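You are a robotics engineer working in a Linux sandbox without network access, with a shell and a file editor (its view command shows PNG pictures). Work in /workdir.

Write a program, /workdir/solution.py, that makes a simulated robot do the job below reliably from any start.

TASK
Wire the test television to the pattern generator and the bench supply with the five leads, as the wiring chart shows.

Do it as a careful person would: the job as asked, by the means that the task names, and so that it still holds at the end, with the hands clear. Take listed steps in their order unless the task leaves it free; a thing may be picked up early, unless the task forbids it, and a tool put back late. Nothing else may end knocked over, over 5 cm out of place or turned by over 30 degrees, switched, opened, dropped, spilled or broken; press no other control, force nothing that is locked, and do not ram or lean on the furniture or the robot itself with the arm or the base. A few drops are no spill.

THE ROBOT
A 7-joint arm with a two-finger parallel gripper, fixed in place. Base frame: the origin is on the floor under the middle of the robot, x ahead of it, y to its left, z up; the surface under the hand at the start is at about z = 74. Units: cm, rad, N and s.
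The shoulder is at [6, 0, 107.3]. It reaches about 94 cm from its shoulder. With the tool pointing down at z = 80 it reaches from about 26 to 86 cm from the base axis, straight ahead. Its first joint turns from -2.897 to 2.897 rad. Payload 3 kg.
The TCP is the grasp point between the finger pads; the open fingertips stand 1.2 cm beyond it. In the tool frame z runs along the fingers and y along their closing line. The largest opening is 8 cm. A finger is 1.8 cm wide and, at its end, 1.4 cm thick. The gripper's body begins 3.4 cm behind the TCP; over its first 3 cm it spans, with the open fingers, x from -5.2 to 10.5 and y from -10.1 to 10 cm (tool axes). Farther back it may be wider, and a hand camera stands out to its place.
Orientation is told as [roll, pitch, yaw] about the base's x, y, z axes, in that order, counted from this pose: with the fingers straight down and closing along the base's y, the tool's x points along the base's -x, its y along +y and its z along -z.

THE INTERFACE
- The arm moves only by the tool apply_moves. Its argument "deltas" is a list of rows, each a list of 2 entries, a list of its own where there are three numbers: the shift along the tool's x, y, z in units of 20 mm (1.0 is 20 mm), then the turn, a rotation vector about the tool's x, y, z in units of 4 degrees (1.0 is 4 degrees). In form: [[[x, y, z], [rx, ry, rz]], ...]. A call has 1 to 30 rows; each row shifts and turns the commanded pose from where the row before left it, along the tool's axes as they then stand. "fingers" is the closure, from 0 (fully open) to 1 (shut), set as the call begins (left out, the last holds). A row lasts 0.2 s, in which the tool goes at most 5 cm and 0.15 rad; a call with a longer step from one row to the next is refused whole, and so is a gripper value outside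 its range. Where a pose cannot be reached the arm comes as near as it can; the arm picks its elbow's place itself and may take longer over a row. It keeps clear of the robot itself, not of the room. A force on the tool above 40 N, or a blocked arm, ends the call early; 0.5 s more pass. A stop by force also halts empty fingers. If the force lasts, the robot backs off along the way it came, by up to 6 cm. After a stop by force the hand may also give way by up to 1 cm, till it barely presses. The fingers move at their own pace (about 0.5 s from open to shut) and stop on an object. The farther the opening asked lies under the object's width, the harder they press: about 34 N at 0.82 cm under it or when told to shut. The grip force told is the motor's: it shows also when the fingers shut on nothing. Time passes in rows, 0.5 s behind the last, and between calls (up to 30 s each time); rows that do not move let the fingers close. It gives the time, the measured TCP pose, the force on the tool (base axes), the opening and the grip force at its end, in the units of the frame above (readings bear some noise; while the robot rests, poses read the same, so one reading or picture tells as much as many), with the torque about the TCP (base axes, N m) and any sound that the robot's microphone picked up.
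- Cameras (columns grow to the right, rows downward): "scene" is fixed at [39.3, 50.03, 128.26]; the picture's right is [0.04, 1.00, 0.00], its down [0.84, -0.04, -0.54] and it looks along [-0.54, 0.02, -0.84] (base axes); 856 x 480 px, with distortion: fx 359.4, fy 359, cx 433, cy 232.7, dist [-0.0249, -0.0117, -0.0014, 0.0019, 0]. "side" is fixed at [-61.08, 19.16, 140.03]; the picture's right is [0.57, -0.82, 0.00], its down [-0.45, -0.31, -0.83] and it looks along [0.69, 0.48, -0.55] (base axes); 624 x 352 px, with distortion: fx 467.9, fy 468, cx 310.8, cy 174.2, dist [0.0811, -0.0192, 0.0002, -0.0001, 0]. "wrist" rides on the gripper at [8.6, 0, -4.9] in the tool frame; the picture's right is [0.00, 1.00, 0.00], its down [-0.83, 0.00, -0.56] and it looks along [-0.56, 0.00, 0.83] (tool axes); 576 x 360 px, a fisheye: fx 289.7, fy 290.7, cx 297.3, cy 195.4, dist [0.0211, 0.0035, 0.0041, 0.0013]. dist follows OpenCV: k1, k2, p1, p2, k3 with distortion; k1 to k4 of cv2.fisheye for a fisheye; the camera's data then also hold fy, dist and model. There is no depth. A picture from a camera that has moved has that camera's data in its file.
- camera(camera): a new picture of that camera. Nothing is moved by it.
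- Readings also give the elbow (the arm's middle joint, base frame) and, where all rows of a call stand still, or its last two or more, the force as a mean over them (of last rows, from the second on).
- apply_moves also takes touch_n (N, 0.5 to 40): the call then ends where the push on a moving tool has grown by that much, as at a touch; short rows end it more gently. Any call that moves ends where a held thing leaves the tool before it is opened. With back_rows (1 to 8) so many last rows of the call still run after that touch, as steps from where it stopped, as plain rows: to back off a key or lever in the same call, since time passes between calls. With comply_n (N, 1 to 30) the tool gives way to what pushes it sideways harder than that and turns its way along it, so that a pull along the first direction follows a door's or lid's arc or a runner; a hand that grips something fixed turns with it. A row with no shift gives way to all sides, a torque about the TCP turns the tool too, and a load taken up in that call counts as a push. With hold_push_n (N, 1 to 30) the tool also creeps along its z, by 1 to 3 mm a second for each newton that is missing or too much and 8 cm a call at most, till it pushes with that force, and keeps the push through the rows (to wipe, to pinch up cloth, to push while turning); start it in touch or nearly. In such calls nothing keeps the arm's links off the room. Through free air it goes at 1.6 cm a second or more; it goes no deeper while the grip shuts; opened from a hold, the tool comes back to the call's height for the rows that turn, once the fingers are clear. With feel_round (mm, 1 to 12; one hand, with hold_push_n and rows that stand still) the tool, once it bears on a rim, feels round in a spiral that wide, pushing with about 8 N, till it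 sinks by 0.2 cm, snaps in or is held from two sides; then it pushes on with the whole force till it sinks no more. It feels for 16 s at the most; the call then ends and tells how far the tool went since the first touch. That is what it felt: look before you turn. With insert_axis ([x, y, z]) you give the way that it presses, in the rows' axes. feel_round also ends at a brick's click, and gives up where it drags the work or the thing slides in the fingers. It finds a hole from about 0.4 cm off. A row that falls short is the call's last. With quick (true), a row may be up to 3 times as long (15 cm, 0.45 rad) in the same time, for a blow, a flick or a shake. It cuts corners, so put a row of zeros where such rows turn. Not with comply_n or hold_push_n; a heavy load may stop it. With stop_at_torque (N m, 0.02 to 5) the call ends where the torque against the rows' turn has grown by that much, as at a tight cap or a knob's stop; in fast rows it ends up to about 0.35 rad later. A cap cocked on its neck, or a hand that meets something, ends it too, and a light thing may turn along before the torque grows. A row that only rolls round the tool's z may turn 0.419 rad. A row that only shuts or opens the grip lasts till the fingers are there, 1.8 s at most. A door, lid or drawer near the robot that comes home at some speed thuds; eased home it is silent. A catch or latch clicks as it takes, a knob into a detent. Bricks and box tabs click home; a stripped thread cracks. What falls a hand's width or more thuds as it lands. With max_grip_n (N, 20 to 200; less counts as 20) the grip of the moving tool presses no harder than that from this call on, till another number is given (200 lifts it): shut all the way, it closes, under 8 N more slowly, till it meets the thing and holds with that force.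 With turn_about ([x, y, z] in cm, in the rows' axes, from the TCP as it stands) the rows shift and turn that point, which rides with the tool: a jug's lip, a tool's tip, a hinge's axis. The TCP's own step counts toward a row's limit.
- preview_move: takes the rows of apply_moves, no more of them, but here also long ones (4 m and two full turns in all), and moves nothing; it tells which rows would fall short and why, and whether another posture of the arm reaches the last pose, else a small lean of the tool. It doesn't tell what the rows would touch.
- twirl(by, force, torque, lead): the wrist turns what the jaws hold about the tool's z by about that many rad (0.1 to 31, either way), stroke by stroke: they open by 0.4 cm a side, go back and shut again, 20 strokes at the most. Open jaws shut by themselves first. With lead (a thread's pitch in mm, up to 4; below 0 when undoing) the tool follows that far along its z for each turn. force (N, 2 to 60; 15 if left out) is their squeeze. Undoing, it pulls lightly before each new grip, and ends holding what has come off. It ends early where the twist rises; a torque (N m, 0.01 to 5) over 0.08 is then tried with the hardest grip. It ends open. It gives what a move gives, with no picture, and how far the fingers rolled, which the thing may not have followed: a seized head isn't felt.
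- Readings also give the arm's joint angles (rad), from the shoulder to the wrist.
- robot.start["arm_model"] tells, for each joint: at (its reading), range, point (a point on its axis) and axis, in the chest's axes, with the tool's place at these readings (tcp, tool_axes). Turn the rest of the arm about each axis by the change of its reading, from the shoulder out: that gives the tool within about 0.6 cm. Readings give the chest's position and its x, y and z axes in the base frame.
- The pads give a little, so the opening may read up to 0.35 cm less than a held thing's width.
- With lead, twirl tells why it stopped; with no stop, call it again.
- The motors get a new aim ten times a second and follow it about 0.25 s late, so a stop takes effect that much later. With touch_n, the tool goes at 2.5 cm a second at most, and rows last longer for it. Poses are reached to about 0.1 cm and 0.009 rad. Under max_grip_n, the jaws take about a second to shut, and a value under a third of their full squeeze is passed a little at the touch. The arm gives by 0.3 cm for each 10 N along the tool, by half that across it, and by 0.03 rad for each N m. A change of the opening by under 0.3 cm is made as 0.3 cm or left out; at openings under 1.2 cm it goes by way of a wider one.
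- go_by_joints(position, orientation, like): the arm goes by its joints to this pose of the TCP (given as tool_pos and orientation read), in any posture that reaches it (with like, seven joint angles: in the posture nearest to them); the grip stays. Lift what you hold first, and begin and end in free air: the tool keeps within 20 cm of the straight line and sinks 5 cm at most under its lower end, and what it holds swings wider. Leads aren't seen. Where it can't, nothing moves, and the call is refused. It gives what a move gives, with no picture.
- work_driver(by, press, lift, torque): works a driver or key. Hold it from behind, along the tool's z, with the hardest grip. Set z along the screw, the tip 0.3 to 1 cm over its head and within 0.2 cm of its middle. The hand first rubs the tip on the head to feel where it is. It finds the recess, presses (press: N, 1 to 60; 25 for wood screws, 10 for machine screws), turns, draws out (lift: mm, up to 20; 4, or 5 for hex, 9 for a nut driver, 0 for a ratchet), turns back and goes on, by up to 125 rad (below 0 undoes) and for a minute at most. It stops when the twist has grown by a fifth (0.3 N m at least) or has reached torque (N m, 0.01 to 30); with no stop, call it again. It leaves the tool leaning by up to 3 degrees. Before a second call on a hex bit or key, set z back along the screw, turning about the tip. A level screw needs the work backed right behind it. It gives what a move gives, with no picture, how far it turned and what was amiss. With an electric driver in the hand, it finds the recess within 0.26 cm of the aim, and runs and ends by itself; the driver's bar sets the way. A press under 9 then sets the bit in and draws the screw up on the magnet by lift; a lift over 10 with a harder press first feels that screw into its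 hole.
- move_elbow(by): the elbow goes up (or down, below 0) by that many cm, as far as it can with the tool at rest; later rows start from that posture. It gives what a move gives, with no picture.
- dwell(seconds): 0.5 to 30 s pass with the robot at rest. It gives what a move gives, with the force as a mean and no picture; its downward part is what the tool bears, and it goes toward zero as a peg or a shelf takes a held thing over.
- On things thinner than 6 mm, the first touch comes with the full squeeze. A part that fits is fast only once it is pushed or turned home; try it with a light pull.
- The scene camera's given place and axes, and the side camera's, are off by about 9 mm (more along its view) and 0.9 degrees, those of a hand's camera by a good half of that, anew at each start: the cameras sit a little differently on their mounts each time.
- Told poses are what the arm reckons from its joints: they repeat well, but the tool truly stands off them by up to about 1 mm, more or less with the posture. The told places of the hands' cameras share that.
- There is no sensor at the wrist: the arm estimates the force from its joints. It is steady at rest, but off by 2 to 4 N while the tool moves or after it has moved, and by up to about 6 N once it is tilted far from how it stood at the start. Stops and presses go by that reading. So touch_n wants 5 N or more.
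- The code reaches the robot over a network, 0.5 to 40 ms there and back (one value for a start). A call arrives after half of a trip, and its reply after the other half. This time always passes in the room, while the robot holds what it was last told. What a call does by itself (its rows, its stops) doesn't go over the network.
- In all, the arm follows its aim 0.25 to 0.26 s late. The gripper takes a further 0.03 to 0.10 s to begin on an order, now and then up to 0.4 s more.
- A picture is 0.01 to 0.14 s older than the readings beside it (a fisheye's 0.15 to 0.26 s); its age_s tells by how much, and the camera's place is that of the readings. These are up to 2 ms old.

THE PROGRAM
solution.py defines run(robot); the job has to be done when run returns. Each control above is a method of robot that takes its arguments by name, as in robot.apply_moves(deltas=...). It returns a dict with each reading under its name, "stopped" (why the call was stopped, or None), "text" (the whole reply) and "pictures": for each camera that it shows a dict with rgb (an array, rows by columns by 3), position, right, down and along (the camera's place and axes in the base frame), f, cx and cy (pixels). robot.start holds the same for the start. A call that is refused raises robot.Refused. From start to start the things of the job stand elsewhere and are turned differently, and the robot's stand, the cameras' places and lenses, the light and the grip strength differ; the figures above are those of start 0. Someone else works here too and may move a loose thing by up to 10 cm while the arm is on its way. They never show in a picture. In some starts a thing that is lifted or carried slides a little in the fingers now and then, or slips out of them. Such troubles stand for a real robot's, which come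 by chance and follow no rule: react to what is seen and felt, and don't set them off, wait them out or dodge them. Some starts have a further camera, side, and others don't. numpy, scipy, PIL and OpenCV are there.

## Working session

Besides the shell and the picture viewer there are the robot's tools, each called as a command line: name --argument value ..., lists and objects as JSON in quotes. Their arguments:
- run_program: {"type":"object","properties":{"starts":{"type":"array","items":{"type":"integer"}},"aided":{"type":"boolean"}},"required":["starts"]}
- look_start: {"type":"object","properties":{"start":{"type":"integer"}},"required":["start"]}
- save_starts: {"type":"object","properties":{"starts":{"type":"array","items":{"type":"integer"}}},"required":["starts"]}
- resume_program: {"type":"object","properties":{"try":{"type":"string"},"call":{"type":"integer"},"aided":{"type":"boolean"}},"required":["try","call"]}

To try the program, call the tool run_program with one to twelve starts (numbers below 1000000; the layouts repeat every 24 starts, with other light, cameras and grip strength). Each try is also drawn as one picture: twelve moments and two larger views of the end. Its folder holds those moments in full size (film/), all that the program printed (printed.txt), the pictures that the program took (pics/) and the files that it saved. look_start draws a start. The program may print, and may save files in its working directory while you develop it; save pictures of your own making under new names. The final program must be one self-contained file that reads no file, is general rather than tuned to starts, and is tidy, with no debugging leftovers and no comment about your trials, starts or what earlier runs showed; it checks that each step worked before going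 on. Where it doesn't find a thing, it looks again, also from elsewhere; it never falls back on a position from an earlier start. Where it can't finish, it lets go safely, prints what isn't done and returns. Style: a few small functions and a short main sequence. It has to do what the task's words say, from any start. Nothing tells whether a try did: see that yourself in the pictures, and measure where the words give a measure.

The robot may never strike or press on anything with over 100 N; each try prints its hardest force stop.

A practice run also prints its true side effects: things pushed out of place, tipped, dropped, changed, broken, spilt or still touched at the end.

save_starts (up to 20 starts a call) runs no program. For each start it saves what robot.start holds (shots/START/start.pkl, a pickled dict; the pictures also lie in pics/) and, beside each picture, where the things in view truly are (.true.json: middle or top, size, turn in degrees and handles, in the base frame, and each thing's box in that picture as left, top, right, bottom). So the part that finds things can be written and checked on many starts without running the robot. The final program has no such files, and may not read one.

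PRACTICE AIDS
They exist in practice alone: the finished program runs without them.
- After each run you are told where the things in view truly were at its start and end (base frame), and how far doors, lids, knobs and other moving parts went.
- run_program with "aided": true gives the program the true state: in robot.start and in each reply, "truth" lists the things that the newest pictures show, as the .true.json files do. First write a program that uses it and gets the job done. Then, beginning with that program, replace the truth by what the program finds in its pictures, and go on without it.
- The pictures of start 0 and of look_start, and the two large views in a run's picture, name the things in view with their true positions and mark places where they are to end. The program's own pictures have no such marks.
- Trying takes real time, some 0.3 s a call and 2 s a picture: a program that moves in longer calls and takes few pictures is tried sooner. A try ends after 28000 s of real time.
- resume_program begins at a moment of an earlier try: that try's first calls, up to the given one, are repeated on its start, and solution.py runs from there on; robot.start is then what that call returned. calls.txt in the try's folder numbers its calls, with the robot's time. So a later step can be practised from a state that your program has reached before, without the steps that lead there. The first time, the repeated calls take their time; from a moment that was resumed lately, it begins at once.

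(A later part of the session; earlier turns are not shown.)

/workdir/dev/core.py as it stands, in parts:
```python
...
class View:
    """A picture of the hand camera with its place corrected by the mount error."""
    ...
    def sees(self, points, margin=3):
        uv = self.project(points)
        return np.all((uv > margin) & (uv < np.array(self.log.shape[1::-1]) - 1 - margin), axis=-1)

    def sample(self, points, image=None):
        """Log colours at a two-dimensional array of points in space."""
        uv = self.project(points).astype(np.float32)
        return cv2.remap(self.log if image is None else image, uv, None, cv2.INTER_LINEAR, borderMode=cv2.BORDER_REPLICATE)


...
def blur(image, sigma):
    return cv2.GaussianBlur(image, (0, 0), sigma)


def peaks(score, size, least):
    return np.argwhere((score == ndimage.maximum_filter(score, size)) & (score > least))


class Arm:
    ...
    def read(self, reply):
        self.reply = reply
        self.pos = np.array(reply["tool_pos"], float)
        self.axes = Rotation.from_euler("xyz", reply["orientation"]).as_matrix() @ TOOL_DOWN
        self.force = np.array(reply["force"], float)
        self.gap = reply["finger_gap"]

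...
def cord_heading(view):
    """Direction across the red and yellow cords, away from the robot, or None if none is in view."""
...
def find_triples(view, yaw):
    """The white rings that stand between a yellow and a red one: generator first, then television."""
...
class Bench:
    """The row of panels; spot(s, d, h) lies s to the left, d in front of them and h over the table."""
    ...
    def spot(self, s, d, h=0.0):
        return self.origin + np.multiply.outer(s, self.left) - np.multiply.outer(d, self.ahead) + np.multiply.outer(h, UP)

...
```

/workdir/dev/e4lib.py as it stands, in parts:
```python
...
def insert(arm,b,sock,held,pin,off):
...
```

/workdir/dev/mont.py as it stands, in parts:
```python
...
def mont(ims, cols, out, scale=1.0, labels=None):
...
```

```bash
cd /workdir && cat dev/core.py dev/see.py dev/dbg.py
```

```text
import numpy as np
import cv2
from scipy import ndimage
from scipy.optimize import least_squares
from scipy.spatial.transform import Rotation

TABLE = 74.0
UP = np.array([0.0, 0.0, 1.0])
TOOL_DOWN = np.diag([-1.0, 1.0, -1.0])
PITCH = 3.7
RING = 0.95
SOCKET_Z = TABLE + 4.5


def turn(rotvec):
    return Rotation.from_rotvec(rotvec).as_matrix()


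def heading(yaw):
    return np.array([np.cos(yaw), np.sin(yaw), 0.0])


def wrap(angle):
    return (angle + np.pi) % (2 * np.pi) - np.pi


def attitude(yaw, tilt=0.0, roll=0.0):
    """Tool axes, facing along yaw, with the fingertips swung forward by tilt."""
    return Rotation.from_euler("xyz", [roll, -tilt, yaw]).as_matrix() @ TOOL_DOWN


class View:
    """A picture of the hand camera with its place corrected by the mount error."""

    def __init__(self, picture, mount, balance=None):
        self.picture = picture
        self.K = np.array([[picture["f"], 0, picture["cx"]], [0, picture["fy"], picture["cy"]], [0, 0, 1.0]])
        self.dist = np.array(picture["dist"], float)
        self.log = np.log(picture["rgb"].astype(np.float32) + 8)
        if balance is None:
            blueness = self.log[..., 2] - self.log[..., 0]
            mat = np.median(self.log[blueness > np.percentile(blueness, 70)], axis=0)
            balance = mat - mat.mean() - np.float32([-0.24, 0.04, 0.20])
        self.balance = balance
        self.log -= balance
        self.mounted(mount)

    def mounted(self, mount):
        told = np.array([self.picture[k] for k in ("right", "down", "along")], float)
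        self.eye = self.picture["position"] + mount[:3] @ told
        self.axes = turn(mount[3:]) @ told
        return self

    def project(self, points):
        c = (np.asarray(points, float) - self.eye) @ self.axes.T
        r = np.hypot(c[..., 0], c[..., 1]) + 1e-9
        angle = np.arctan2(r, c[..., 2])
        scale = angle * np.polyval([*self.dist[::-1], 1], angle ** 2) / r
        return c[..., :2] * scale[..., None] * self.K.diagonal()[:2] + self.K[:2, 2]

    def rays(self, pixels):
        flat = cv2.fisheye.undistortPoints(np.reshape(pixels, (-1, 1, 2)).astype(float), self.K, self.dist)[:, 0]
        rays = np.c_[flat, np.ones(len(flat))] @ self.axes
        return rays / np.linalg.norm(rays, axis=1, keepdims=True)

    def sees(self, points, margin=3):
        uv = self.project(points)
        return np.all((uv > margin) & (uv < np.array(self.log.shape[1::-1]) - 1 - margin), axis=-1)

    def sample(self, points, image=None):
        """Log colours at a two-dimensional array of points in space."""
        uv = self.project(points).astype(np.float32)
        return cv2.remap(self.log if image is None else image, uv, None, cv2.INTER_LINEAR, borderMode=cv2.BORDER_REPLICATE)


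def grid(centre, across, down, width, height, step):
    a, b = np.meshgrid(np.arange(-width / 2, width / 2 + 1e-6, step), np.arange(-height / 2, height / 2 + 1e-6, step))
    return np.asarray(centre, float) + a[..., None] * across + b[..., None] * down


def blur(image, sigma):
    return cv2.GaussianBlur(image, (0, 0), sigma)


def peaks(score, size, least):
    return np.argwhere((score == ndimage.maximum_filter(score, size)) & (score > least))


class Arm:
    """Moves to poses in the base frame and keeps track of the commanded pose."""

    def __init__(self, robot):
        self.robot = robot
        self.mount = np.zeros(6)
        self.balance = None
        self.read(robot.start)
        self.aim, self.aim_axes = self.pos, self.axes

    def read(self, reply):
        self.reply = reply
        self.pos = np.array(reply["tool_pos"], float)
        self.axes = Rotation.from_euler("xyz", reply["orientation"]).as_matrix() @ TOOL_DOWN
        self.force = np.array(reply["force"], float)
        self.gap = reply["finger_gap"]

    def move(self, pos=None, axes=None, step=3.0, rest=0, **options):
        """Goes straight to a pose; returns False if the move was stopped on the way."""
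        pos = self.aim if pos is None else np.asarray(pos, float)
        axes = self.aim_axes if axes is None else axes
        shift, spin = pos - self.aim, Rotation.from_matrix(self.aim_axes.T @ axes).as_rotvec()
        n = int(max(np.linalg.norm(shift) / step, np.linalg.norm(spin) / 0.11)) + 1
        rows = [[(shift @ self.aim_axes @ turn(spin * i / n) / n / 2).tolist(), (np.degrees(spin) / n / 4).tolist()]
                for i in range(n)] + [[[0, 0, 0], [0, 0, 0]]] * rest
        for first in range(0, len(rows), 30):
            self.read(self.robot.apply_moves(deltas=rows[first:first + 30], **options))
            if self.reply["stopped"]:
                break
        twist = Rotation.from_matrix(self.axes.T @ axes).magnitude()
        arrived = not self.reply["stopped"] and np.linalg.norm(self.pos - pos) < 0.35 and twist < 0.03
        self.aim, self.aim_axes = (pos, axes) if arrived else (self.pos, self.axes)
        return arrived

    def look(self):
        view = View(self.robot.camera(camera="wrist")["pictures"]["wrist"], self.mount, self.balance)
        return view


def cord_heading(view):
    """Direction across the red and yellow cords, away from the robot, or None if none is in view."""
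    points = grid([0, 0, TABLE + 0.3], heading(0), heading(np.pi / 2), 160, 160, 0.3)
    log = blur(view.sample(points), 0.7)
    warm = log[..., 0] - log[..., 2]
    ground = ndimage.median_filter(warm, 11)
    labels, count = ndimage.label((warm > 0) & (ground < -0.2) & view.sees(points)
                                  & (np.linalg.norm(points[..., :2], axis=-1) < 80), np.ones((3, 3)))
    cords = [p for p in (points[labels == k + 1][:, :2] for k in range(count)) if np.ptp(p, axis=0).max() > 6]
    if not cords:
        return None
    across = np.linalg.eigh(sum(np.cov(p.T) * len(p) for p in cords))[1][:, 0]
    across *= np.sign(across @ np.vstack(cords).mean(0))
    return np.arctan2(across[1], across[0])


def find_triples(view, yaw):
    """The white rings that stand between a yellow and a red one: generator first, then television."""
    ahead, left = heading(yaw), heading(yaw + np.pi / 2)
    points = grid(75 * ahead - 10 * left + SOCKET_Z * UP, left, ahead, 110, 50, 0.2)
    r, g, b = np.moveaxis(view.sample(points), -1, 0)
    yellow, red, white = [(blur(m, 2.5) - blur(m, 8)) * view.sees(points) for m in (g - b, r - g, np.minimum(r, b))]
    triples = []
    for y in peaks(yellow, 9, 0.12):
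        for q in peaks(red, 9, 0.12):
            span = points[tuple(y)] - points[tuple(q)]
            line = ndimage.map_coordinates(white, np.linspace(y, q, 5).T, order=1)
            score = min(yellow[tuple(y)], red[tuple(q)], line[2] - max(line[1], line[3]))
            if abs(np.linalg.norm(span) - 2 * PITCH) < 0.9 and span @ left > 1.6 * PITCH and score > 0.12:
                triples.append((score, points[tuple(q)] + span / 2, span / np.linalg.norm(span)))
    pairs = [(a[0] + b[0], a[1], b[1]) for a in triples for b in triples
             if 18 < (a[1] - b[1]) @ a[2] < 45 and all(np.linalg.norm(np.cross(a[1] - b[1], t[2])) < 4 for t in (a, b))]
    return max(pairs, key=lambda p: p[0])[1:] if pairs else None


def measure_ring(view, centre, left, reach):
    """Pixel of the middle of the socket ring within reach of centre, or None."""
    step = 0.05
    points = grid(centre, -left, -UP, 2 * reach + 3, 2 * reach + 3, step)
    patch = blur(view.sample(points), 1.5)
    a, b = np.meshgrid(*[np.arange(-23, 24) * step] * 2)
    r = np.hypot(a, b) + 1e-9
    band = np.exp(-0.5 * ((r - RING) / 0.06) ** 2)
    drop = sum(cv2.filter2D(np.gradient(patch, step, axis=axis), -1, -band / band.sum() * c / r) for axis, c in ((1, a), (0, b)))
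    drop = np.maximum(drop, 0)
    score = np.linalg.norm(drop, axis=-1) * (np.linalg.norm(points - centre, axis=-1) < reach)
    best = np.unravel_index(score.argmax(), score.shape)
    angles, radii = np.linspace(0, 2 * np.pi, 48, endpoint=False), np.arange(0.7, 1.3, 0.01)
    rim = np.outer(np.cos(angles), left) + np.outer(np.sin(angles), UP)
    spokes = points[best] + radii[:, None] * rim[:, None]
    if score[best] < 0.6 or not view.sees(spokes).all():
        return None
    slope = ndimage.gaussian_filter1d(np.exp(view.sample(spokes)) @ drop[best], 4, axis=1, order=1)
    edge = rim * radii[slope.argmin(1), None]
    fit = least_squares(lambda x: np.linalg.norm(edge - x[0] * left - x[1] * UP, axis=1) - x[2], [0, 0, RING],
                        loss="cauchy", f_scale=0.03)
    if np.mean(np.abs(fit.fun) < 0.06) < 0.8:
        return None
    return view.project(points[best] + fit.x[0] * left + fit.x[1] * UP)


RINGS = {"supply": (0, 1), "generator": (2, 1, 0, -1), "television": (4, 1, 0, -1, -2)}


class Bench:
    """The row of panels; spot(s, d, h) lies s to the left, d in front of them and h over the table."""

    def __init__(self, origins, yaw):
        self.origins, self.yaw = origins, yaw
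        self.ahead, self.left = heading(yaw), heading(yaw + np.pi / 2)
        self.origin = origins["generator"] * [1, 1, 0] + TABLE * UP

    def socket(self, box, place):
        return self.origins[box] + place * PITCH * self.left

    def spot(self, s, d, h=0.0):
        return self.origin + np.multiply.outer(s, self.left) - np.multiply.outer(d, self.ahead) + np.multiply.outer(h, UP)

    def local(self, points):
        return (points - self.origin) @ np.array([self.left, -self.ahead, UP]).T


def calibrate(views, bench):
    """Fits the places of the boxes and the camera's mount error to the rings seen in several views."""
    def unpack(x):
        for view in views:
            view.mounted(x[:6])
        return Bench(dict(zip(RINGS, x[7:].reshape(3, 3))), x[6])

    def misfit(x):
        fitted = unpack(x)
        pixels = [view.project(fitted.socket(*ring)) - pixel for view, ring, pixel in seen]
        return np.r_[np.ravel(pixels), (x - first) * weights]

    x = first = np.r_[np.zeros(6), bench.yaw, np.ravel([bench.origins[box] for box in RINGS])]
    weights = np.r_[[0.5] * 3, [30] * 3, [0.1] * 10]
    for reach in (1.6, 0.6):
        bench, seen = unpack(x), []
        for view in views:
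            for ring in [(box, place) for box in RINGS for place in RINGS[box]]:
                ray = bench.socket(*ring) - view.eye
                if np.linalg.norm(ray) < min(30, 2 * ray @ bench.ahead) and view.sees(bench.socket(*ring)):
                    pixel = measure_ring(view, bench.socket(*ring), bench.left, reach)
                    if pixel is not None:
                        seen.append((view, ring, pixel))
        if any(len({id(view) for view, ring, _ in seen if ring[0] == box}) < 2 for box in RINGS):
            return None
        fit = least_squares(misfit, x, loss="soft_l1", f_scale=0.5)
        x = fit.x
    error = np.median(np.abs(fit.fun[:2 * len(seen)]))
    note("calib", len(seen), round(error, 2), x[:3], np.degrees(x[3:7]))
    return (unpack(x), x[:6]) if error < 0.8 else None


def find_bench(arm):
    """Looks round from a safe height till the generator and the television are in view."""
    bearing = np.arctan2(arm.pos[1], arm.pos[0])
    first = cord_heading(View(arm.robot.start["pictures"]["wrist"], arm.mount))
    for offset in (0.0, 0.3, -0.3, 0.8, -0.8, 1.3, -1.3, 1.9, -1.9):
        yaw = (bearing if first is None else first) + offset
        arm.move(46 * heading(yaw - 0.2) + (TABLE + 30) * UP, attitude(yaw, 0.25), rest=1, fingers=0.0)
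        view = arm.look()
        found = find_triples(view, yaw)
        if found:
            arm.balance = view.balance
            generator, television = found
            left = (generator - television) / np.linalg.norm(generator - television)
            origins = {"supply": generator + 5 * PITCH * left, "generator": generator, "television": television}
            return Bench(origins, np.arctan2(-left[0], left[1]))
    return None


SURVEY = [(17, 6, 14, 0, 25, 0), (12, 8, 15, 35, 5, 0), (4, 6, 14, 0, 25, 20), (0, 6, 13, -35, 20, 0),
          (-10, 8, 16, 0, 10, -20), (-20, 6, 13, 30, 25, 0), (-24, 5, 12, 0, 25, 0), (-29, 7, 14, -35, 5, 0)]


def survey(arm):
    for attempt in range(3):
        bench = find_bench(arm)
        if bench is None:
            return None
        views = []
        arm.move(bench.spot(15, 12, 22), attitude(bench.yaw, 0.25))
        for s, d, h, *angles in SURVEY:
            yaw, tilt, roll = np.radians(angles)
            arm.move(bench.spot(s, d + attempt, h + attempt), attitude(bench.yaw + yaw, tilt, roll), rest=1)
            views.append(arm.look())
        arm.move(arm.aim + 8 * UP - 8 * bench.ahead)
        result = calibrate(views, bench)
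        if result:
            bench, arm.mount = result
            return bench
    return None


LEADS = ("blue", "black", "yellow", "white", "red")


def colour_maps(log, step):
    """For each lead, how much every pixel of a top view has its colour rather than the mat's (0 to 1)."""
    small = cv2.resize(log, None, fx=step / 0.4, fy=step / 0.4, interpolation=cv2.INTER_AREA)
    ground = cv2.medianBlur(np.uint8(np.clip(small * 45, 0, 255)), 15).astype(np.float32) / 45 + 0.011
    r, g, b = np.moveaxis(log - cv2.resize(blur(ground, 1.5), log.shape[1::-1]), -1, 0)
    yellow = np.minimum((g - b - 0.3) / 0.6, (r - b) / 0.9)
    red = (r - g - 0.4 - 0.5 * np.maximum(g - b, 0)) / 0.5
    vivid = np.clip(blur(np.clip(np.maximum(red, yellow), 0, 1), 0.1 / step) * 4, 0, 1)
    maps = {"yellow": yellow, "red": red,
            "blue": np.minimum((b - g - 0.08) / 0.25, (b - r - 0.08) / 0.3),
            "white": np.minimum((b - 0.05) / 0.25, (r - 0.2) / 0.35) * (1 - vivid),
            "black": np.minimum((-g - 0.15) / 0.4, (r - b + 0.02) / 0.2) * (1 - vivid)}
    return {lead: np.clip(m, 0, 1) for lead, m in maps.items()}

import pickle, time
np.set_printoptions(suppress=True, precision=2, linewidth=200)
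LOG=[]; TAG=['']
_look=Arm.look
def look(self):
    rep=self.robot.camera(camera='wrist'); pic=rep['pictures']['wrist']
    import sys
    LOG.append(dict(tag=TAG[0] or sys._getframe(1).f_code.co_name,pic=pic,p=self.pos.copy(),R=self.axes.copy(),truth=rep.get('truth'),gap=self.gap,mount=self.mount.copy(),balance=self.balance,clock=self.reply['clock']))
    return View(pic,self.mount,self.balance)
Arm.look=look
def save(): pickle.dump(LOG,open('log.pkl','wb'))

NOTES=open('notes.txt','w')
def note(*a):
    print(*[round(float(x),2) if isinstance(x,(float,np.floating)) else x for x in a],file=NOTES,flush=True)
def truth_plugs(arm,colour):
    out=[]
    for t in LOG[-1]['truth']:
        if 'plug' in t['name'] and t['name'].startswith(colour):
            ax=heading(np.radians(t['yaw']+90)); c=np.array(t['centre'])+ax*((5.4-t['size'][2])/2-0.2); c[2]=TABLE+0.65
            out.append((c,ax,t))
    return out
def run(robot):
    try: main(robot)
    finally: save()
```

```bash
cd /workdir && cat dev/e4lib.py dev/e5.py dev/t6.py dev/mont.py dev/last.sh
```

```text
TILT=np.radians(15)
def st(arm,b,tag):
    r=arm.reply; note(tag,'t',r['clock'],b.local(arm.pos),'F',arm.force,'gap',arm.gap,r['finger_force'],'|',(r['stopped'] or '')[:40],[l for l in r['text'].split('\n') if 'heard' in l])
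def grab(arm,b,c,ax,w):
    yaw=np.arctan2(ax[1],ax[0]); R=attitude(yaw,TILT)
    p=c-0.4*ax; p[2]=TABLE+1.52
    arm.move(p+12*UP,attitude(b.yaw,TILT),fingers=1-(w+1.2)/8)
    arm.move(p+5*UP,R,rest=1); arm.look()
    arm.move(p,step=1,rest=1); st(arm,b,'down'); arm.look()
    arm.move(fingers=1.0,rest=3); st(arm,b,'shut')
    held=arm.axes.T@(c+1.5*ax-arm.pos)
    arm.look()
    arm.move(p+10*UP,rest=1); st(arm,b,'up'); arm.look()
    return held
def insert(arm,b,sock,held,pin,off):
    R=attitude(b.yaw,TILT); home=sock-R@held+off[0]*b.left+off[1]*UP
    arm.move(home-8*b.ahead+6*UP,R); 
    arm.move(home-(pin+0.5)*b.ahead,rest=1); st(arm,b,'pre'); arm.look()
    arm.move(home+0.3*b.ahead,step=0.2,touch_n=6); st(arm,b,'touch'); note('short',(home-arm.pos)@b.ahead)
    arm.read(arm.robot.apply_moves(deltas=[[[0,0,0],[0,0,0]]]*5,hold_push_n=25,feel_round=4,insert_axis=(b.ahead@arm.axes).tolist()))
    arm.aim,arm.aim_axes=arm.pos,arm.axes
    st(arm,b,'feel'); note('short',(home-arm.pos)@b.ahead); arm.look()
    arm.move(fingers=1-(arm.gap+0.9)/8,rest=3); st(arm,b,'open')
    arm.move(arm.aim+5*UP-1.5*b.ahead,rest=1); arm.look()
    arm.move(arm.aim+7*UP-3*b.ahead)
def over(arm,b,col,k):
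    arm.move(b.spot(-8,20,28),attitude(b.yaw),rest=1,fingers=0.0); TAG[0]='over'; arm.look(); TAG[0]=''
    P=sorted(truth_plugs(arm,col),key=lambda p:-p[0]@b.left); note(col,[(b.local(np.array(p[2]['centre'])),p[2]['yaw'],p[2]['tilt']) for p in P])
    return P[k][:2]
def reloc(arm,b,col,k,w,to,toyaw):
    c,ax=over(arm,b,col,k)
    yaw=np.arctan2(ax[1],ax[0]); R=attitude(yaw,0); side=np.cross(UP,ax); side*=-np.sign(side@b.ahead)
    off=max(0,10.6-b.local(c)[1]); p=c+off*side; p[2]=TABLE+1.2+0.42
    op=min(8,w+2*off+0.9)
    arm.move(p+12*UP,R,fingers=1-op/8)
    arm.move(p+1.5*UP,rest=1); arm.look()
    arm.move(p,step=0.3,touch_n=6); st(arm,b,'down')
    arm.move(fingers=1.0,rest=4); st(arm,b,'shut'); arm.look()
    arm.move(p+5*UP+2*side); st(arm,b,'up')
    arm.move(b.spot(*to,6.6),attitude(b.yaw+np.radians(toyaw))); st(arm,b,'there'); arm.look()
    arm.move(b.spot(*to,1.7),step=1)
    arm.move(fingers=1-(w+1.2)/8,rest=2); arm.move(arm.aim+8*UP)
def rake(arm,b,s,d0,d1):
    R=attitude(b.yaw,np.radians(20))
    arm.move(b.spot(s,d0+4,14),R,fingers=1.0)
    arm.move(b.spot(s,d0,3),step=1.5,rest=1); st(arm,b,'above'); arm.look()
    arm.move(b.spot(s,d0,1.3),step=0.3,touch_n=6); st(arm,b,'down')
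    arm.move(arm.aim+0.05*UP-(d1-d0)*b.ahead,step=1,rest=1); st(arm,b,'raked'); arm.look()
    arm.move(arm.aim+0.7*b.ahead+1.5*UP); arm.move(arm.aim+8*UP)
def main(robot):
    arm=Arm(robot); b=survey(arm)
    reloc(arm,b,'blue',1,1.3,(-28,32),-115)
    reloc(arm,b,'white',0,1.3,(3,33),125)
    reloc(arm,b,'black',1,2.1,(-18,38),-135)
    over(arm,b,'white',1)
    rake(arm,b,-31,2.6,12)
    over(arm,b,'white',1)
    c,ax=over(arm,b,'black',0); l=b.local(c)
    rake(arm,b,l[0]-5,3.6,12)
    for k,so in ((0,('generator',3)),(1,('television',2))):
        c,ax=over(arm,b,'black',k)
        if k==0 and b.local(c)[1]<10: 
            reloc(arm,b,'black',0,2.1,(12,28),100); c,ax=over(arm,b,'black',k)
        held=grab(arm,b,c,ax,2.1)
        insert(arm,b,b.socket(*so),held,0.9,(0,0) if k else (0.15,0.15))
    over(arm,b,'black',0)
import pickle,sys; sys.path.insert(0,'dev')
exec(open('dev/core.py').read()+open('dev/see.py').read())
from mont import mont
COL=dict(blue=(255,80,0),black=(0,200,0),yellow=(0,255,255),white=(255,255,255),red=(0,0,255))
def paint(M): return np.clip(sum(M[k][...,None]*np.float32(COL[k]) for k in M),0,255).astype(np.uint8)
if __name__=='__main__':
  ims=[]
  for i in (5,7,12,15,16,18,20,8,21,2):
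    s=pickle.load(open(f'shots/{i}/start.pkl','rb')); v=View(s['pictures']['wrist'],np.zeros(6))
    y=np.round(cord_heading(v)/(np.pi/4))*np.pi/4
    g,t=find_triples(v,y); b=Bench(dict(generator=g),y)
    P=grid(b.spot(-8,18,0.4),-b.left,-b.ahead,94,36,0.1)
    M=colour_maps(v.sample(P),0.1)
    ims+= [v.sample(P,v.picture['rgb'])[...,::-1],paint(M)] if i in (5,21) else [paint(M)]
  mont(ims,2,'v/m.png',0.9)
import sys, cv2, numpy as np
def mont(ims, cols, out, scale=1.0, labels=None):
    h=max(i.shape[0] for i in ims); w=max(i.shape[1] for i in ims)
    rows=(len(ims)+cols-1)//cols
    M=np.zeros((rows*h,cols*w,3),np.uint8)
    for k,i in enumerate(ims):
        i=i.copy()
        if labels is not None: cv2.putText(i,str(labels[k]),(5,20),0,0.6,(0,255,0),2)
        M[k//cols*h:k//cols*h+i.shape[0],k%cols*w:k%cols*w+i.shape[1]]=i
    if scale!=1: M=cv2.resize(M,None,fx=scale,fy=scale,interpolation=cv2.INTER_CUBIC if scale>1 else cv2.INTER_AREA)
    cv2.imwrite(out,M)
if __name__=='__main__':
    import pickle
    L=pickle.load(open(sys.argv[1]+'/log.pkl','rb'))
    idx=eval(sys.argv[2]); cols=int(sys.argv[3]); sc=float(sys.argv[4]) if len(sys.argv)>4 else 1
    mont([L[i]['pic']['rgb'][...,::-1] for i in idx],cols,'v/m.png',sc,[f"{i} {L[i]['tag']}" for i in idx])
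ls -d /workdir/runs/* | tail -${1:-1}
```

View /workdir/runs/007_start5/film.png

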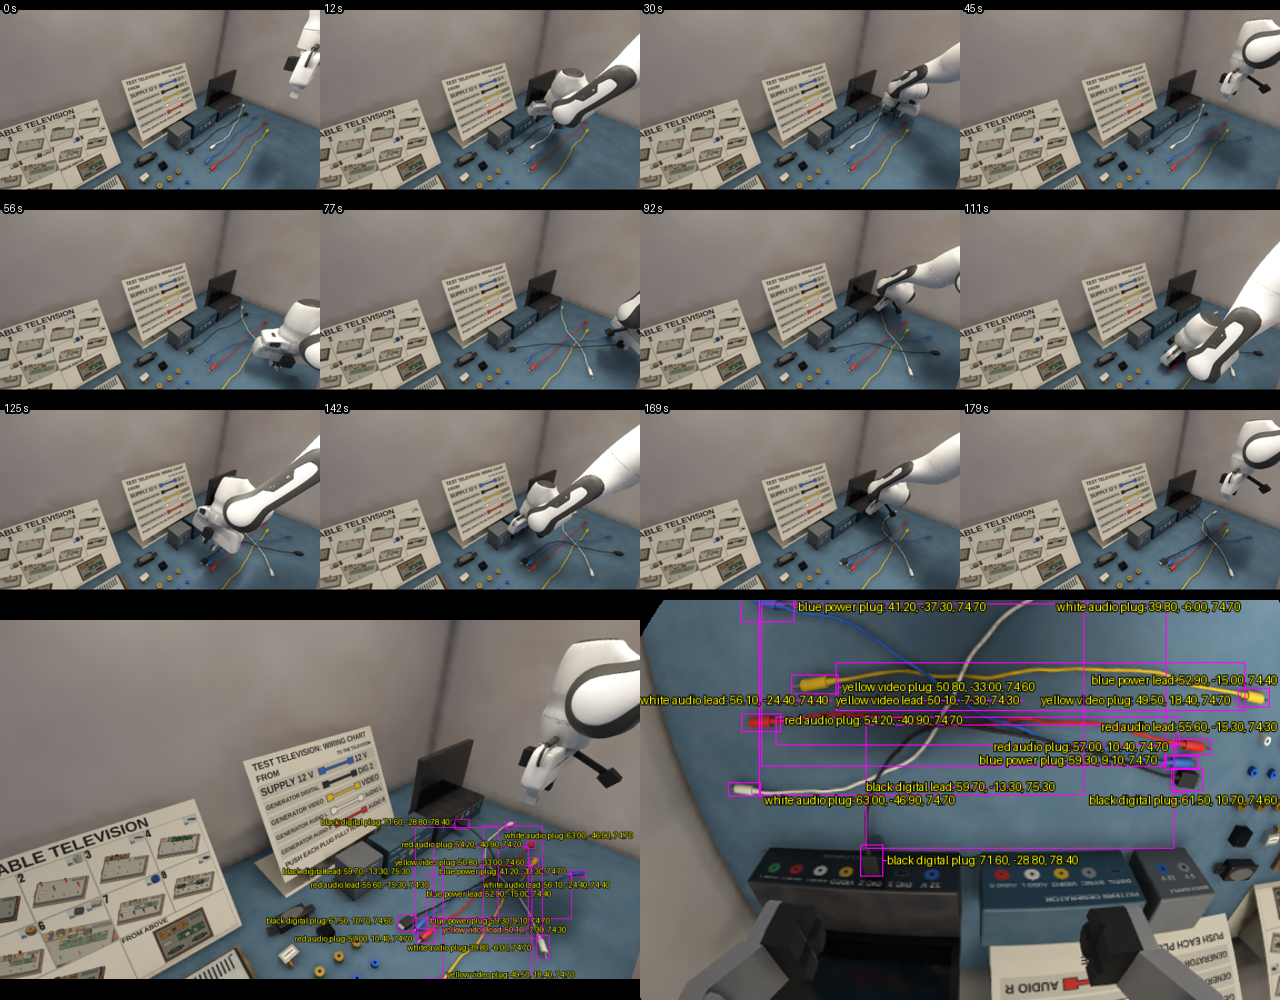

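```bash
cd /workdir && cat runs/007_start5/notes.txt | head -60; python -c "
import json; d=json.load(open('shots/5/pics/000_wrist.true.json')); print(json.dumps(d)[:2500])"
```

```text
calib 45 0.19 [0.64 0.76 1.03] [-0.03 -0.14  0.02 -0.01]
blue [(array([18.53, 12.76,  0.6 ]), 0.0, 90), (array([-32.47,  12.34,   0.6 ]), -180.0, 90)]
down t 31.8 [-32.5   12.27   1.76] F [-0.1  0.2  1. ] gap 2.18 0.1 |  []
shut t 33.5 [-32.5   12.27   1.75] F [0.1 0.2 0.7] gap 1.15 42.7 |  []
up t 34.5 [-32.46  14.3    6.72] F [ 0.5  0.2 -1. ] gap 1.15 43.0 |  []
there t 36.5 [-28.    31.96   6.72] F [ 2.8 -0.8 -0.1] gap 1.15 43.0 |  []
white [(array([10.53,  9.35,  0.6 ]), -1.0, 90), (array([-39.97,   1.24,   0.6 ]), -169.0, 90)]
down t 51.7 [10.28 10.47  1.62] F [ 0.2 -0.1  2.4] gap 4.7 0.0 |  []
shut t 53.4 [10.27 10.47  1.66] F [0.5 0.1 3.2] gap 1.15 42.9 |  []
up t 54.3 [10.36 12.49  6.59] F [-0.1  0.7 -0.2] gap 1.15 43.7 |  []
there t 56.4 [ 3.06 32.87  6.64] F [2.2 0.6 1.8] gap 1.15 43.1 |  []
black [(array([20.33,  4.06,  0.6 ]), -1.0, 90), (array([-30.27,   7.54,   0.7 ]), -177.0, 89)]
down t 71.8 [-30.46  10.54   1.61] F [-0.5  0.4  1.2] gap 7.99 0.0 |  []
shut t 73.7 [-30.48  10.55   1.61] F [-0.5  0.7  0.4] gap 2.0 42.8 |  []
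up t 74.7 [-30.6   12.52   6.63] F [-0.3  0.   0.6] gap 2.0 43.0 |  []
there t 77.2 [-17.98  37.94   6.63] F [ 2.1 -1.1  1.1] gap 2.0 43.0 |  []
white [(array([ 3.12, 33.05,  0.7 ]), 34.0, 90), (array([-36.67,   1.84,   0.7 ]), -161.0, 90)]
above t 91.5 [-30.91   2.52   3.01] F [-0.5 -0.3  0.7] gap 0.0 33.0 |  []
down t 93.4 [-30.93   2.52   1.74] F [-0.8 -0.5  1.7] gap 0.0 32.9 | stopped in row 6: the force on the tool  []
raked t 96.1 [-30.94  11.89   1.86] F [0.9 0.3 1. ] gap 0.0 33.4 |  []
white [(array([ 2.62, 34.15,  0.7 ]), -147.0, 90), (array([-37.47,  11.24,   0.7 ]), -9.0, 90)]
black [(array([19.13,  4.16,  0.6 ]), -20.0, 90), (array([-17.38,  37.35,   0.6 ]), 135.0, 90)]
above t 106.4 [14.16  3.64  3.1 ] F [-0.7 -0.4  0.7] gap 0.0 33.2 |  []
down t 108.1 [14.22  3.65  1.42] F [-1.5  1.2  0.6] gap 0.0 33.2 |  []
raked t 110.6 [14.17 12.12  1.45] F [-1.   2.2  0.4] gap 0.0 32.7 |  []
black [(array([19.53, 11.96,  0.6 ]), -5.0, 90), (array([-18.18,  38.45,   0.6 ]), 130.0, 90)]
down t 123.3 [19.09 11.87  2.59] F [-2.1  1.  22.2] gap 3.26 1.0 |  []
shut t 124.1 [19.02 11.67  2.63] F [-0.9  0.3  1.8] gap 2.7 0.0 | stopped in row 1: the force on the tool  []
up t 125.4 [19.24 12.03 11.52] F [ 1.9 -1.3 -0.7] gap 2.7 0.2 |  []
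pre t 130.1 [11.    3.49  6.72] F [-0.5  1.5 -0.2] gap 2.7 0.1 |  []
touch t 132.4 [10.95  1.8   6.68] F [-2.3  2.9 -1. ] gap 2.7 0.0 |  []
short -0.24
feel t 142.0 [10.4   1.18  7.2 ] F [-1.9 -1.6  0. ] gap 2.7 0.0 | stopped in row 5: the force on the tool  []
short -0.86
open t 143.5 [10.41  1.18  7.19] F [-2.1 -1.8 -0.3] gap 3.59 0.0 |  []
black [(array([19.73, 11.76,  0.6 ]), -2.0, 90), (array([-18.18,  38.45,   0.6 ]), 128.0, 90)]
down t 157.8 [-17.92  38.09   1.53] F [ 0.4 -1.3  1.6] gap 3.29 0.1 |  []
shut t 159.3 [-17.93  38.09   1.53] F [ 0.1 -1.4  1.4] gap 2.0 43.4 |  []
up t 160.9 [-17.91  38.13  11.47] F [ 1.7 -1.5  0.6] gap 2.0 42.5 |  []
pre t 167.3 [-19.56   3.27   5.46] F [-0.8 -0.5  0.1] gap 2.0 43.4 |  []
touch t 168.6 [-19.57   2.98   5.35] F [-1.9 -0.8 -6.1] gap 2.0 42.5 | stopped in row 4: the force on the tool  []
short 0.97
feel t 172.7 [-19.58   2.14   5.18] F [-5.  -0.1 -0.5] gap 2.0 42.7 | stopped in row 5: it sank and bears agai ['heard: snap']
short 0.13
open t 174.2 [-19.57   2.07   5.1 ] F [-2.4 -0.2  0.1] gap 2.89 0.1 |  []
black [(array([19.93, 11.66,  0.6 ]), -5.0, 90), (array([-19.57,   1.55,   4.4 ]), -90.0, 94)]
{"time_s": 0.0, "things": [{"name": "blue power lead", "centre": [60.5, -16.2, 74.3], "corners": [[60.4, 7.0, 74.6], [60.8, -39.4, 74.6], [60.8, -39.4, 74.6], [60.4, 7.0, 74.6]], "top_z": 74.6, "box": [106, 161, 350, 175]}, {"name": "blue power plug", "centre": [60.4, 9.3, 74.6], "size": [1.3, 1.3, 5.0], "yaw": 0.0, "tilt": 90, "foot_top_z": [73.9, 75.4], "box": [350, 165, 378, 173]}, {"name": "blue power plug", "centre": [60.8, -41.7, 74.6], "size": [1.3, 1.3, 5.0], "yaw": -180.0, "tilt": 90, "foot_top_z": [73.9, 75.4], "box": [88, 169, 108, 177]}, {"name": "black digital lead", "centre": [68.3, -14.3, 74.3], "corners": [[66.4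, -37.5, 74.8], [66.4, -37.5, 74.8], [69.0, 8.8, 74.6], [69.0, 8.8, 74.6]], "top_z": 74.8, "box": [122, 197, 355, 210]}, {"name": "black digital plug", "centre": [69.1, 11.1, 74.6], "size": [2.1, 1.3, 4.9], "yaw": -1.0, "tilt": 90, "foot_top_z": [74.0, 75.3], "box": [355, 203, 381, 216]}, {"name": "black digital plug", "centre": [66.0, -39.7, 74.7], "size": [2.1, 1.3, 4.9], "yaw": 169.0, "tilt": 88, "foot_top_z": [74.0, 75.4], "box": [103, 188, 123, 202]}, {"name": "yellow video lead", "centre": [50.1, -7.3, 74.3], "corners": [[49.5, 15.9, 74.6], [50.7, -30.5, 74.6], [50.7, -30.5, 74.6], [49.5, 15.9, 74.6]], "top_z": 74.6, "box": [131, 104, 412, 124]}, {"name": "yellow video plug", "centre": [49.4, 18.4, 74.6], "size": [1.3, 1.3, 5.4], "yaw": 1.0, "tilt": 90, "foot_top_z": [74.0, 75.3], "box": [409, 104, 440, 116]}, {"name": "yellow video plug", "centre": [50.8, -33.0, 74.6], "size": [1.3, 1.3, 5.4], "yaw": -179.0, "tilt": 90, "foot_top_z": [74.0, 75.3], "box": [106, 116, 131, 126]}, {"name": "white audio lead", "centre": [66.0, -24.2, 74.3], "corners": [[63.8, -1.2, 74.6], [71.4, -46.7, 74.6], [71.4, -46.7, 74.6], [63.8, -1.2, 74.6]], "top_z": 74.6, "box": [97, 179, 301, 220]}, {"name": "white audio plug", "centre": [63.8, 1.3, 74.6], "size": [1.3, 1.3, 5.4], "yaw": -1.0, "tilt": 90, "foot_top_z": [74.0, 75.3], "box": [301, 181, 332, 189]}, {"name": "white audio plug", "centre": [71.9, -49.2, 74.6], "size": [1.3, 1.3, 5.4], "yaw": -169.0, "tilt": 90, "foot_top_z": [74.0, 75.3], "box": [82, 213, 97, 221]}, {"name": "red audio lead", "centre": [55.6, -15.3, 74.3], "corners": [[54.5, -38.4, 74.6], [54.5, -38.4, 74.6], [56.9, 7.9, 74.6], [56.9, 7.9, 74.6]], "top_z": 74.6, "box": [100, 132, 358, 157]}, {"name": "red audio plug", "centre": [57.1, 10.4, 74.6], "size": [1.3, 1.3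, 5.4], "yaw": -3.0, "tilt": 90, "foot_top_z": [73.9, 75.4], "b
```

```bash
cd /workdir && cat > dev/see.py <<'EOF'


LEADS = ("blue", "black", "yellow", "white", "red")
WIDTH = {"blue": 1.3, "black": 2.1, "yellow": 1.3, "white": 1.3, "red": 1.3}
PIN = {"blue": 1.0, "black": 0.9, "yellow": 1.4, "white": 1.4, "red": 1.4}
STEP = 0.1
Plug = namedtuple("Plug", "lead place way cord score")


def patch(a0, a1, b0, b1, step=0.2):
    """Points that fill a rectangle, as complex numbers."""
    a, b = (np.linspace(lo, hi, int((hi - lo) / step + 1.5)) for lo, hi in ((a0, a1), (b0, b1)))
    return np.add.outer(a, 1j * b).ravel()


def colour_maps(log):
    """For each lead, how much every pixel of a top view has its colour rather than the mat's (0 to 1)."""
    small = cv2.resize(log, None, fx=STEP / 0.4, fy=STEP / 0.4, interpolation=cv2.INTER_AREA)
    ground = cv2.medianBlur(np.uint8(np.clip(small * 45, 0, 255)), 19).astype(np.float32) / 45 + 0.011
    r, g, b = np.moveaxis(log - cv2.resize(blur(ground, 1.5), log.shape[1::-1]), -1, 0)
    yellow = np.minimum((g - b - 0.25) / 0.5, (r - b) / 0.8)
    red = (r - g - 0.4 - 0.5 * np.maximum(g - b, 0)) / 0.5
    dull = 1 - np.clip(blur(np.clip(np.maximum(red, yellow), 0, 1), 1) * 4, 0, 1)
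    maps = {"yellow": yellow, "red": red,
            "blue": np.minimum((b - g - 0.08) / 0.25, (b - r - 0.08) / 0.3),
            "white": np.minimum((b - 0.05) / 0.25, (r - 0.2) / 0.35) * dull,
            "black": np.minimum((-g - 0.15) / 0.35, (blur(r - b, 1.5) + 0.06) / 0.15) * dull}
    return {lead: np.clip(m, 0, 1) for lead, m in maps.items()}


class Plan:
    """A top view of the bench, put together from camera views."""

    def __init__(self, bench, views, corner, size, height=0.6):
        self.corner = corner
        s, d = np.meshgrid(np.arange(0, size.real, STEP), np.arange(0, size.imag, STEP))
        self.places = corner + s + 1j * d
        points = bench.spot(self.places.real, self.places.imag, height)
        self.colours = {lead: np.zeros(s.shape, np.float32) for lead in LEADS}
        nearest = np.full(s.shape, np.inf)
        for view in views:
            distance = np.where(view.sees(points), np.linalg.norm(points - view.eye, axis=-1), np.inf)
            better = distance < nearest
            for lead, m in colour_maps(view.sample(points)).items():
                self.colours[lead][better] = m[better]
            nearest = np.minimum(nearest, distance)

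    def at(self, image, places):
        pixel = (np.asarray(places) - self.corner) / STEP
        return ndimage.map_coordinates(image, [pixel.imag, pixel.real], order=1)

    def trace(self, lead, place, way, length):
        """Follows a cord in steps of 1 cm; gives its points and how plain each is."""
        bends = np.linspace(-0.6, 0.6, 25)
        points, plain = [], []
        for _ in range(length):
            ways = way * np.exp(1j * bends)
            seen = self.at(self.colours[lead], place + np.outer(ways, np.linspace(0.4, 2.6, 12))).mean(1)
            best = np.argmax(seen - 0.25 * bends ** 2)
            way = ways[best]
            place += way
            points.append(place)
            plain.append(seen[best])
        return np.array(points), np.array(plain)

    def fit(self, lead, place, way, spread):
        """The pose near the given one in which a plug's outline suits the colour best."""
        half = WIDTH[lead] / 2
        flank = patch(-1.3, 1.3, half + 0.2, half + 0.6)
        parts = [(patch(-1.4, 1.4, 0.15 - half, half - 0.15), 0.8), (patch(-2.4, -1.6, -0.25, 0.25), 0.2),
                 (np.r_[flank, flank.conj()], -0.5), (patch(1.7, 2.1, -half, half), -0.2),
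                 (np.r_[patch(-3, -2, 0.6, 0.8), patch(-3, -2, -0.8, -0.6)], -0.15)]
        outline = np.concatenate([p for p, _ in parts])
        weights = np.concatenate([np.full(len(p), w / len(p)) for p, w in parts])
        for scale in spread * np.array([1, 0.3, 0.1]):
            places = place + way * scale * np.add.outer(np.linspace(-1, 1, 7), np.linspace(-0.4j, 0.4j, 5)).ravel()
            ways = way * np.exp(1j * scale * np.linspace(-0.5, 0.5, 7))
            scores = self.at(self.colours[lead], places[:, None, None] + np.outer(ways, outline)) @ weights
            i, j = np.unravel_index(scores.argmax(), scores.shape)
            place, way = places[i], ways[j]
        return place, way, scores[i, j]

    def plugs(self, lead):
        """The plugs of a lead that lie on the mat, the plainest first."""
        found = []
        for peak in peaks(blur(self.colours[lead], 5), 15, 0.45):
            for way in np.exp(1j * np.arange(8) * np.pi / 4):
                place, way, score = self.fit(lead, self.places[tuple(peak)], way, 1.0)
                if score > 0.4:
                    cord, plain = self.trace(lead, place - 2.3 * way, -way, 22)
                    if plain[:8].mean() > 0.25:
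                        found.append(Plug(lead, place, way, cord, score + 0.5 * plain[:8].mean()))
        plugs = []
        for plug in sorted(found, key=lambda p: -p.score):
            if all(abs(plug.place - other.place) > 2.5 for other in plugs):
                plugs.append(plug)
        return plugs
EOF
sed -i 's/^import numpy as np/from collections import namedtuple\n\nimport numpy as np/' dev/core.py
cat > dev/t7.py <<'EOF'
import pickle,sys,json,time; sys.path.insert(0,'dev')
exec(open('dev/core.py').read()+open('dev/see.py').read())
from mont import mont
COL=dict(blue=(255,80,0),black=(0,200,0),yellow=(0,255,255),white=(255,255,255),red=(0,0,255))
def paint(M): return np.clip(sum(M[k][...,None]*np.float32(COL[k]) for k in M),0,255).astype(np.uint8)
def draw(plan,plugs):
    im=paint(plan.colours); px=lambda z:(int(((z-plan.corner)/STEP).real),int(((z-plan.corner)/STEP).imag))
    for p in plugs:
        cv2.arrowedLine(im,px(p.place),px(p.place+3.5*p.way),(255,0,255),2)
        for c in p.cord: cv2.circle(im,px(c),1,(255,0,255),-1)
        cv2.putText(im,'%.2f'%p.score,px(p.place-1.3j),0,0.45,(255,200,255),1)
    return im[:,::-1] if 0 else im
if __name__=='__main__':
  ims=[]
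  for i in eval(sys.argv[1]):
    s=pickle.load(open(f'shots/{i}/start.pkl','rb')); v=View(s['pictures']['wrist'],np.zeros(6))
    y=np.round(cord_heading(v)/(np.pi/4))*np.pi/4
    f=find_triples(v,y)
    if not f: print(i,'no bench'); continue
    b=Bench(dict(generator=f[0]),y); t=time.time()
    plan=Plan(b,[v],-48+0.5j,88+36j)
    P=[p for l in LEADS for p in plan.plugs(l)]
    print(i,round(time.time()-t,1),' '.join('%s:%.2f'%(p.lead[:3],p.score) for p in P))
    ims.append(draw(plan,P))
  mont(ims,2,'v/m.png',0.9)
EOF
python dev/t7.py "(5,7,12,15,16,18,20,8,21,2)"
```

```text
5 1.3 blu:1.17 blu:1.17 bla:1.19 bla:1.06 yel:1.33 yel:1.28 whi:1.45 whi:1.40 whi:1.06 whi:1.01 whi:1.00 red:1.38 red:1.34
7 1.3 blu:1.21 blu:1.12 blu:0.98 blu:0.72 bla:1.10 bla:0.98 yel:1.35 yel:1.26 whi:1.47 whi:1.38 whi:1.00 whi:0.93 red:1.32 red:1.22
12 1.3 blu:1.31 blu:1.20 blu:1.01 bla:1.10 bla:1.05 bla:0.94 bla:0.90 yel:1.47 yel:1.03 whi:1.46 whi:1.43 whi:1.01 red:1.47 red:1.25
15 1.0 blu:1.27 blu:1.10 blu:0.57 bla:1.26 bla:1.15 yel:1.41 yel:1.38 whi:1.48 whi:1.44 red:1.45 red:1.43
16 1.2 blu:1.31 blu:1.26 blu:0.59 blu:0.58 bla:1.25 bla:1.25 yel:1.44 yel:1.41 yel:0.53 whi:1.47 whi:1.45 whi:1.05 whi:1.03 whi:1.02 red:1.49 red:1.46
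18 1.0 blu:1.18 blu:1.13 blu:0.55 bla:1.08 bla:1.04 yel:1.39 yel:1.33 whi:1.43 whi:1.42 red:1.48 red:1.40
20 0.9 blu:1.24 blu:1.19 bla:1.18 bla:1.03 yel:1.48 yel:1.37 whi:1.44 whi:1.42 red:1.48 red:1.40
8 1.3 blu:1.22 blu:1.19 bla:1.22 bla:1.22 bla:0.86 yel:1.39 yel:1.37 yel:1.04 yel:0.98 yel:0.98 yel:0.98 whi:1.45 whi:1.42 whi:1.04 red:1.47 red:1.37
21 0.8 blu:1.29 blu:1.21 bla:1.04 bla:1.01 yel:1.43 whi:1.41 whi:1.39 whi:1.05 whi:1.03 whi:1.01 red:1.45 red:1.43
2 1.1 blu:1.27 blu:1.19 blu:0.65 bla:1.24 bla:1.08 bla:0.97 bla:0.75 yel:1.34 whi:1.46 whi:1.43 whi:0.71 red:1.44 red:1.38
```

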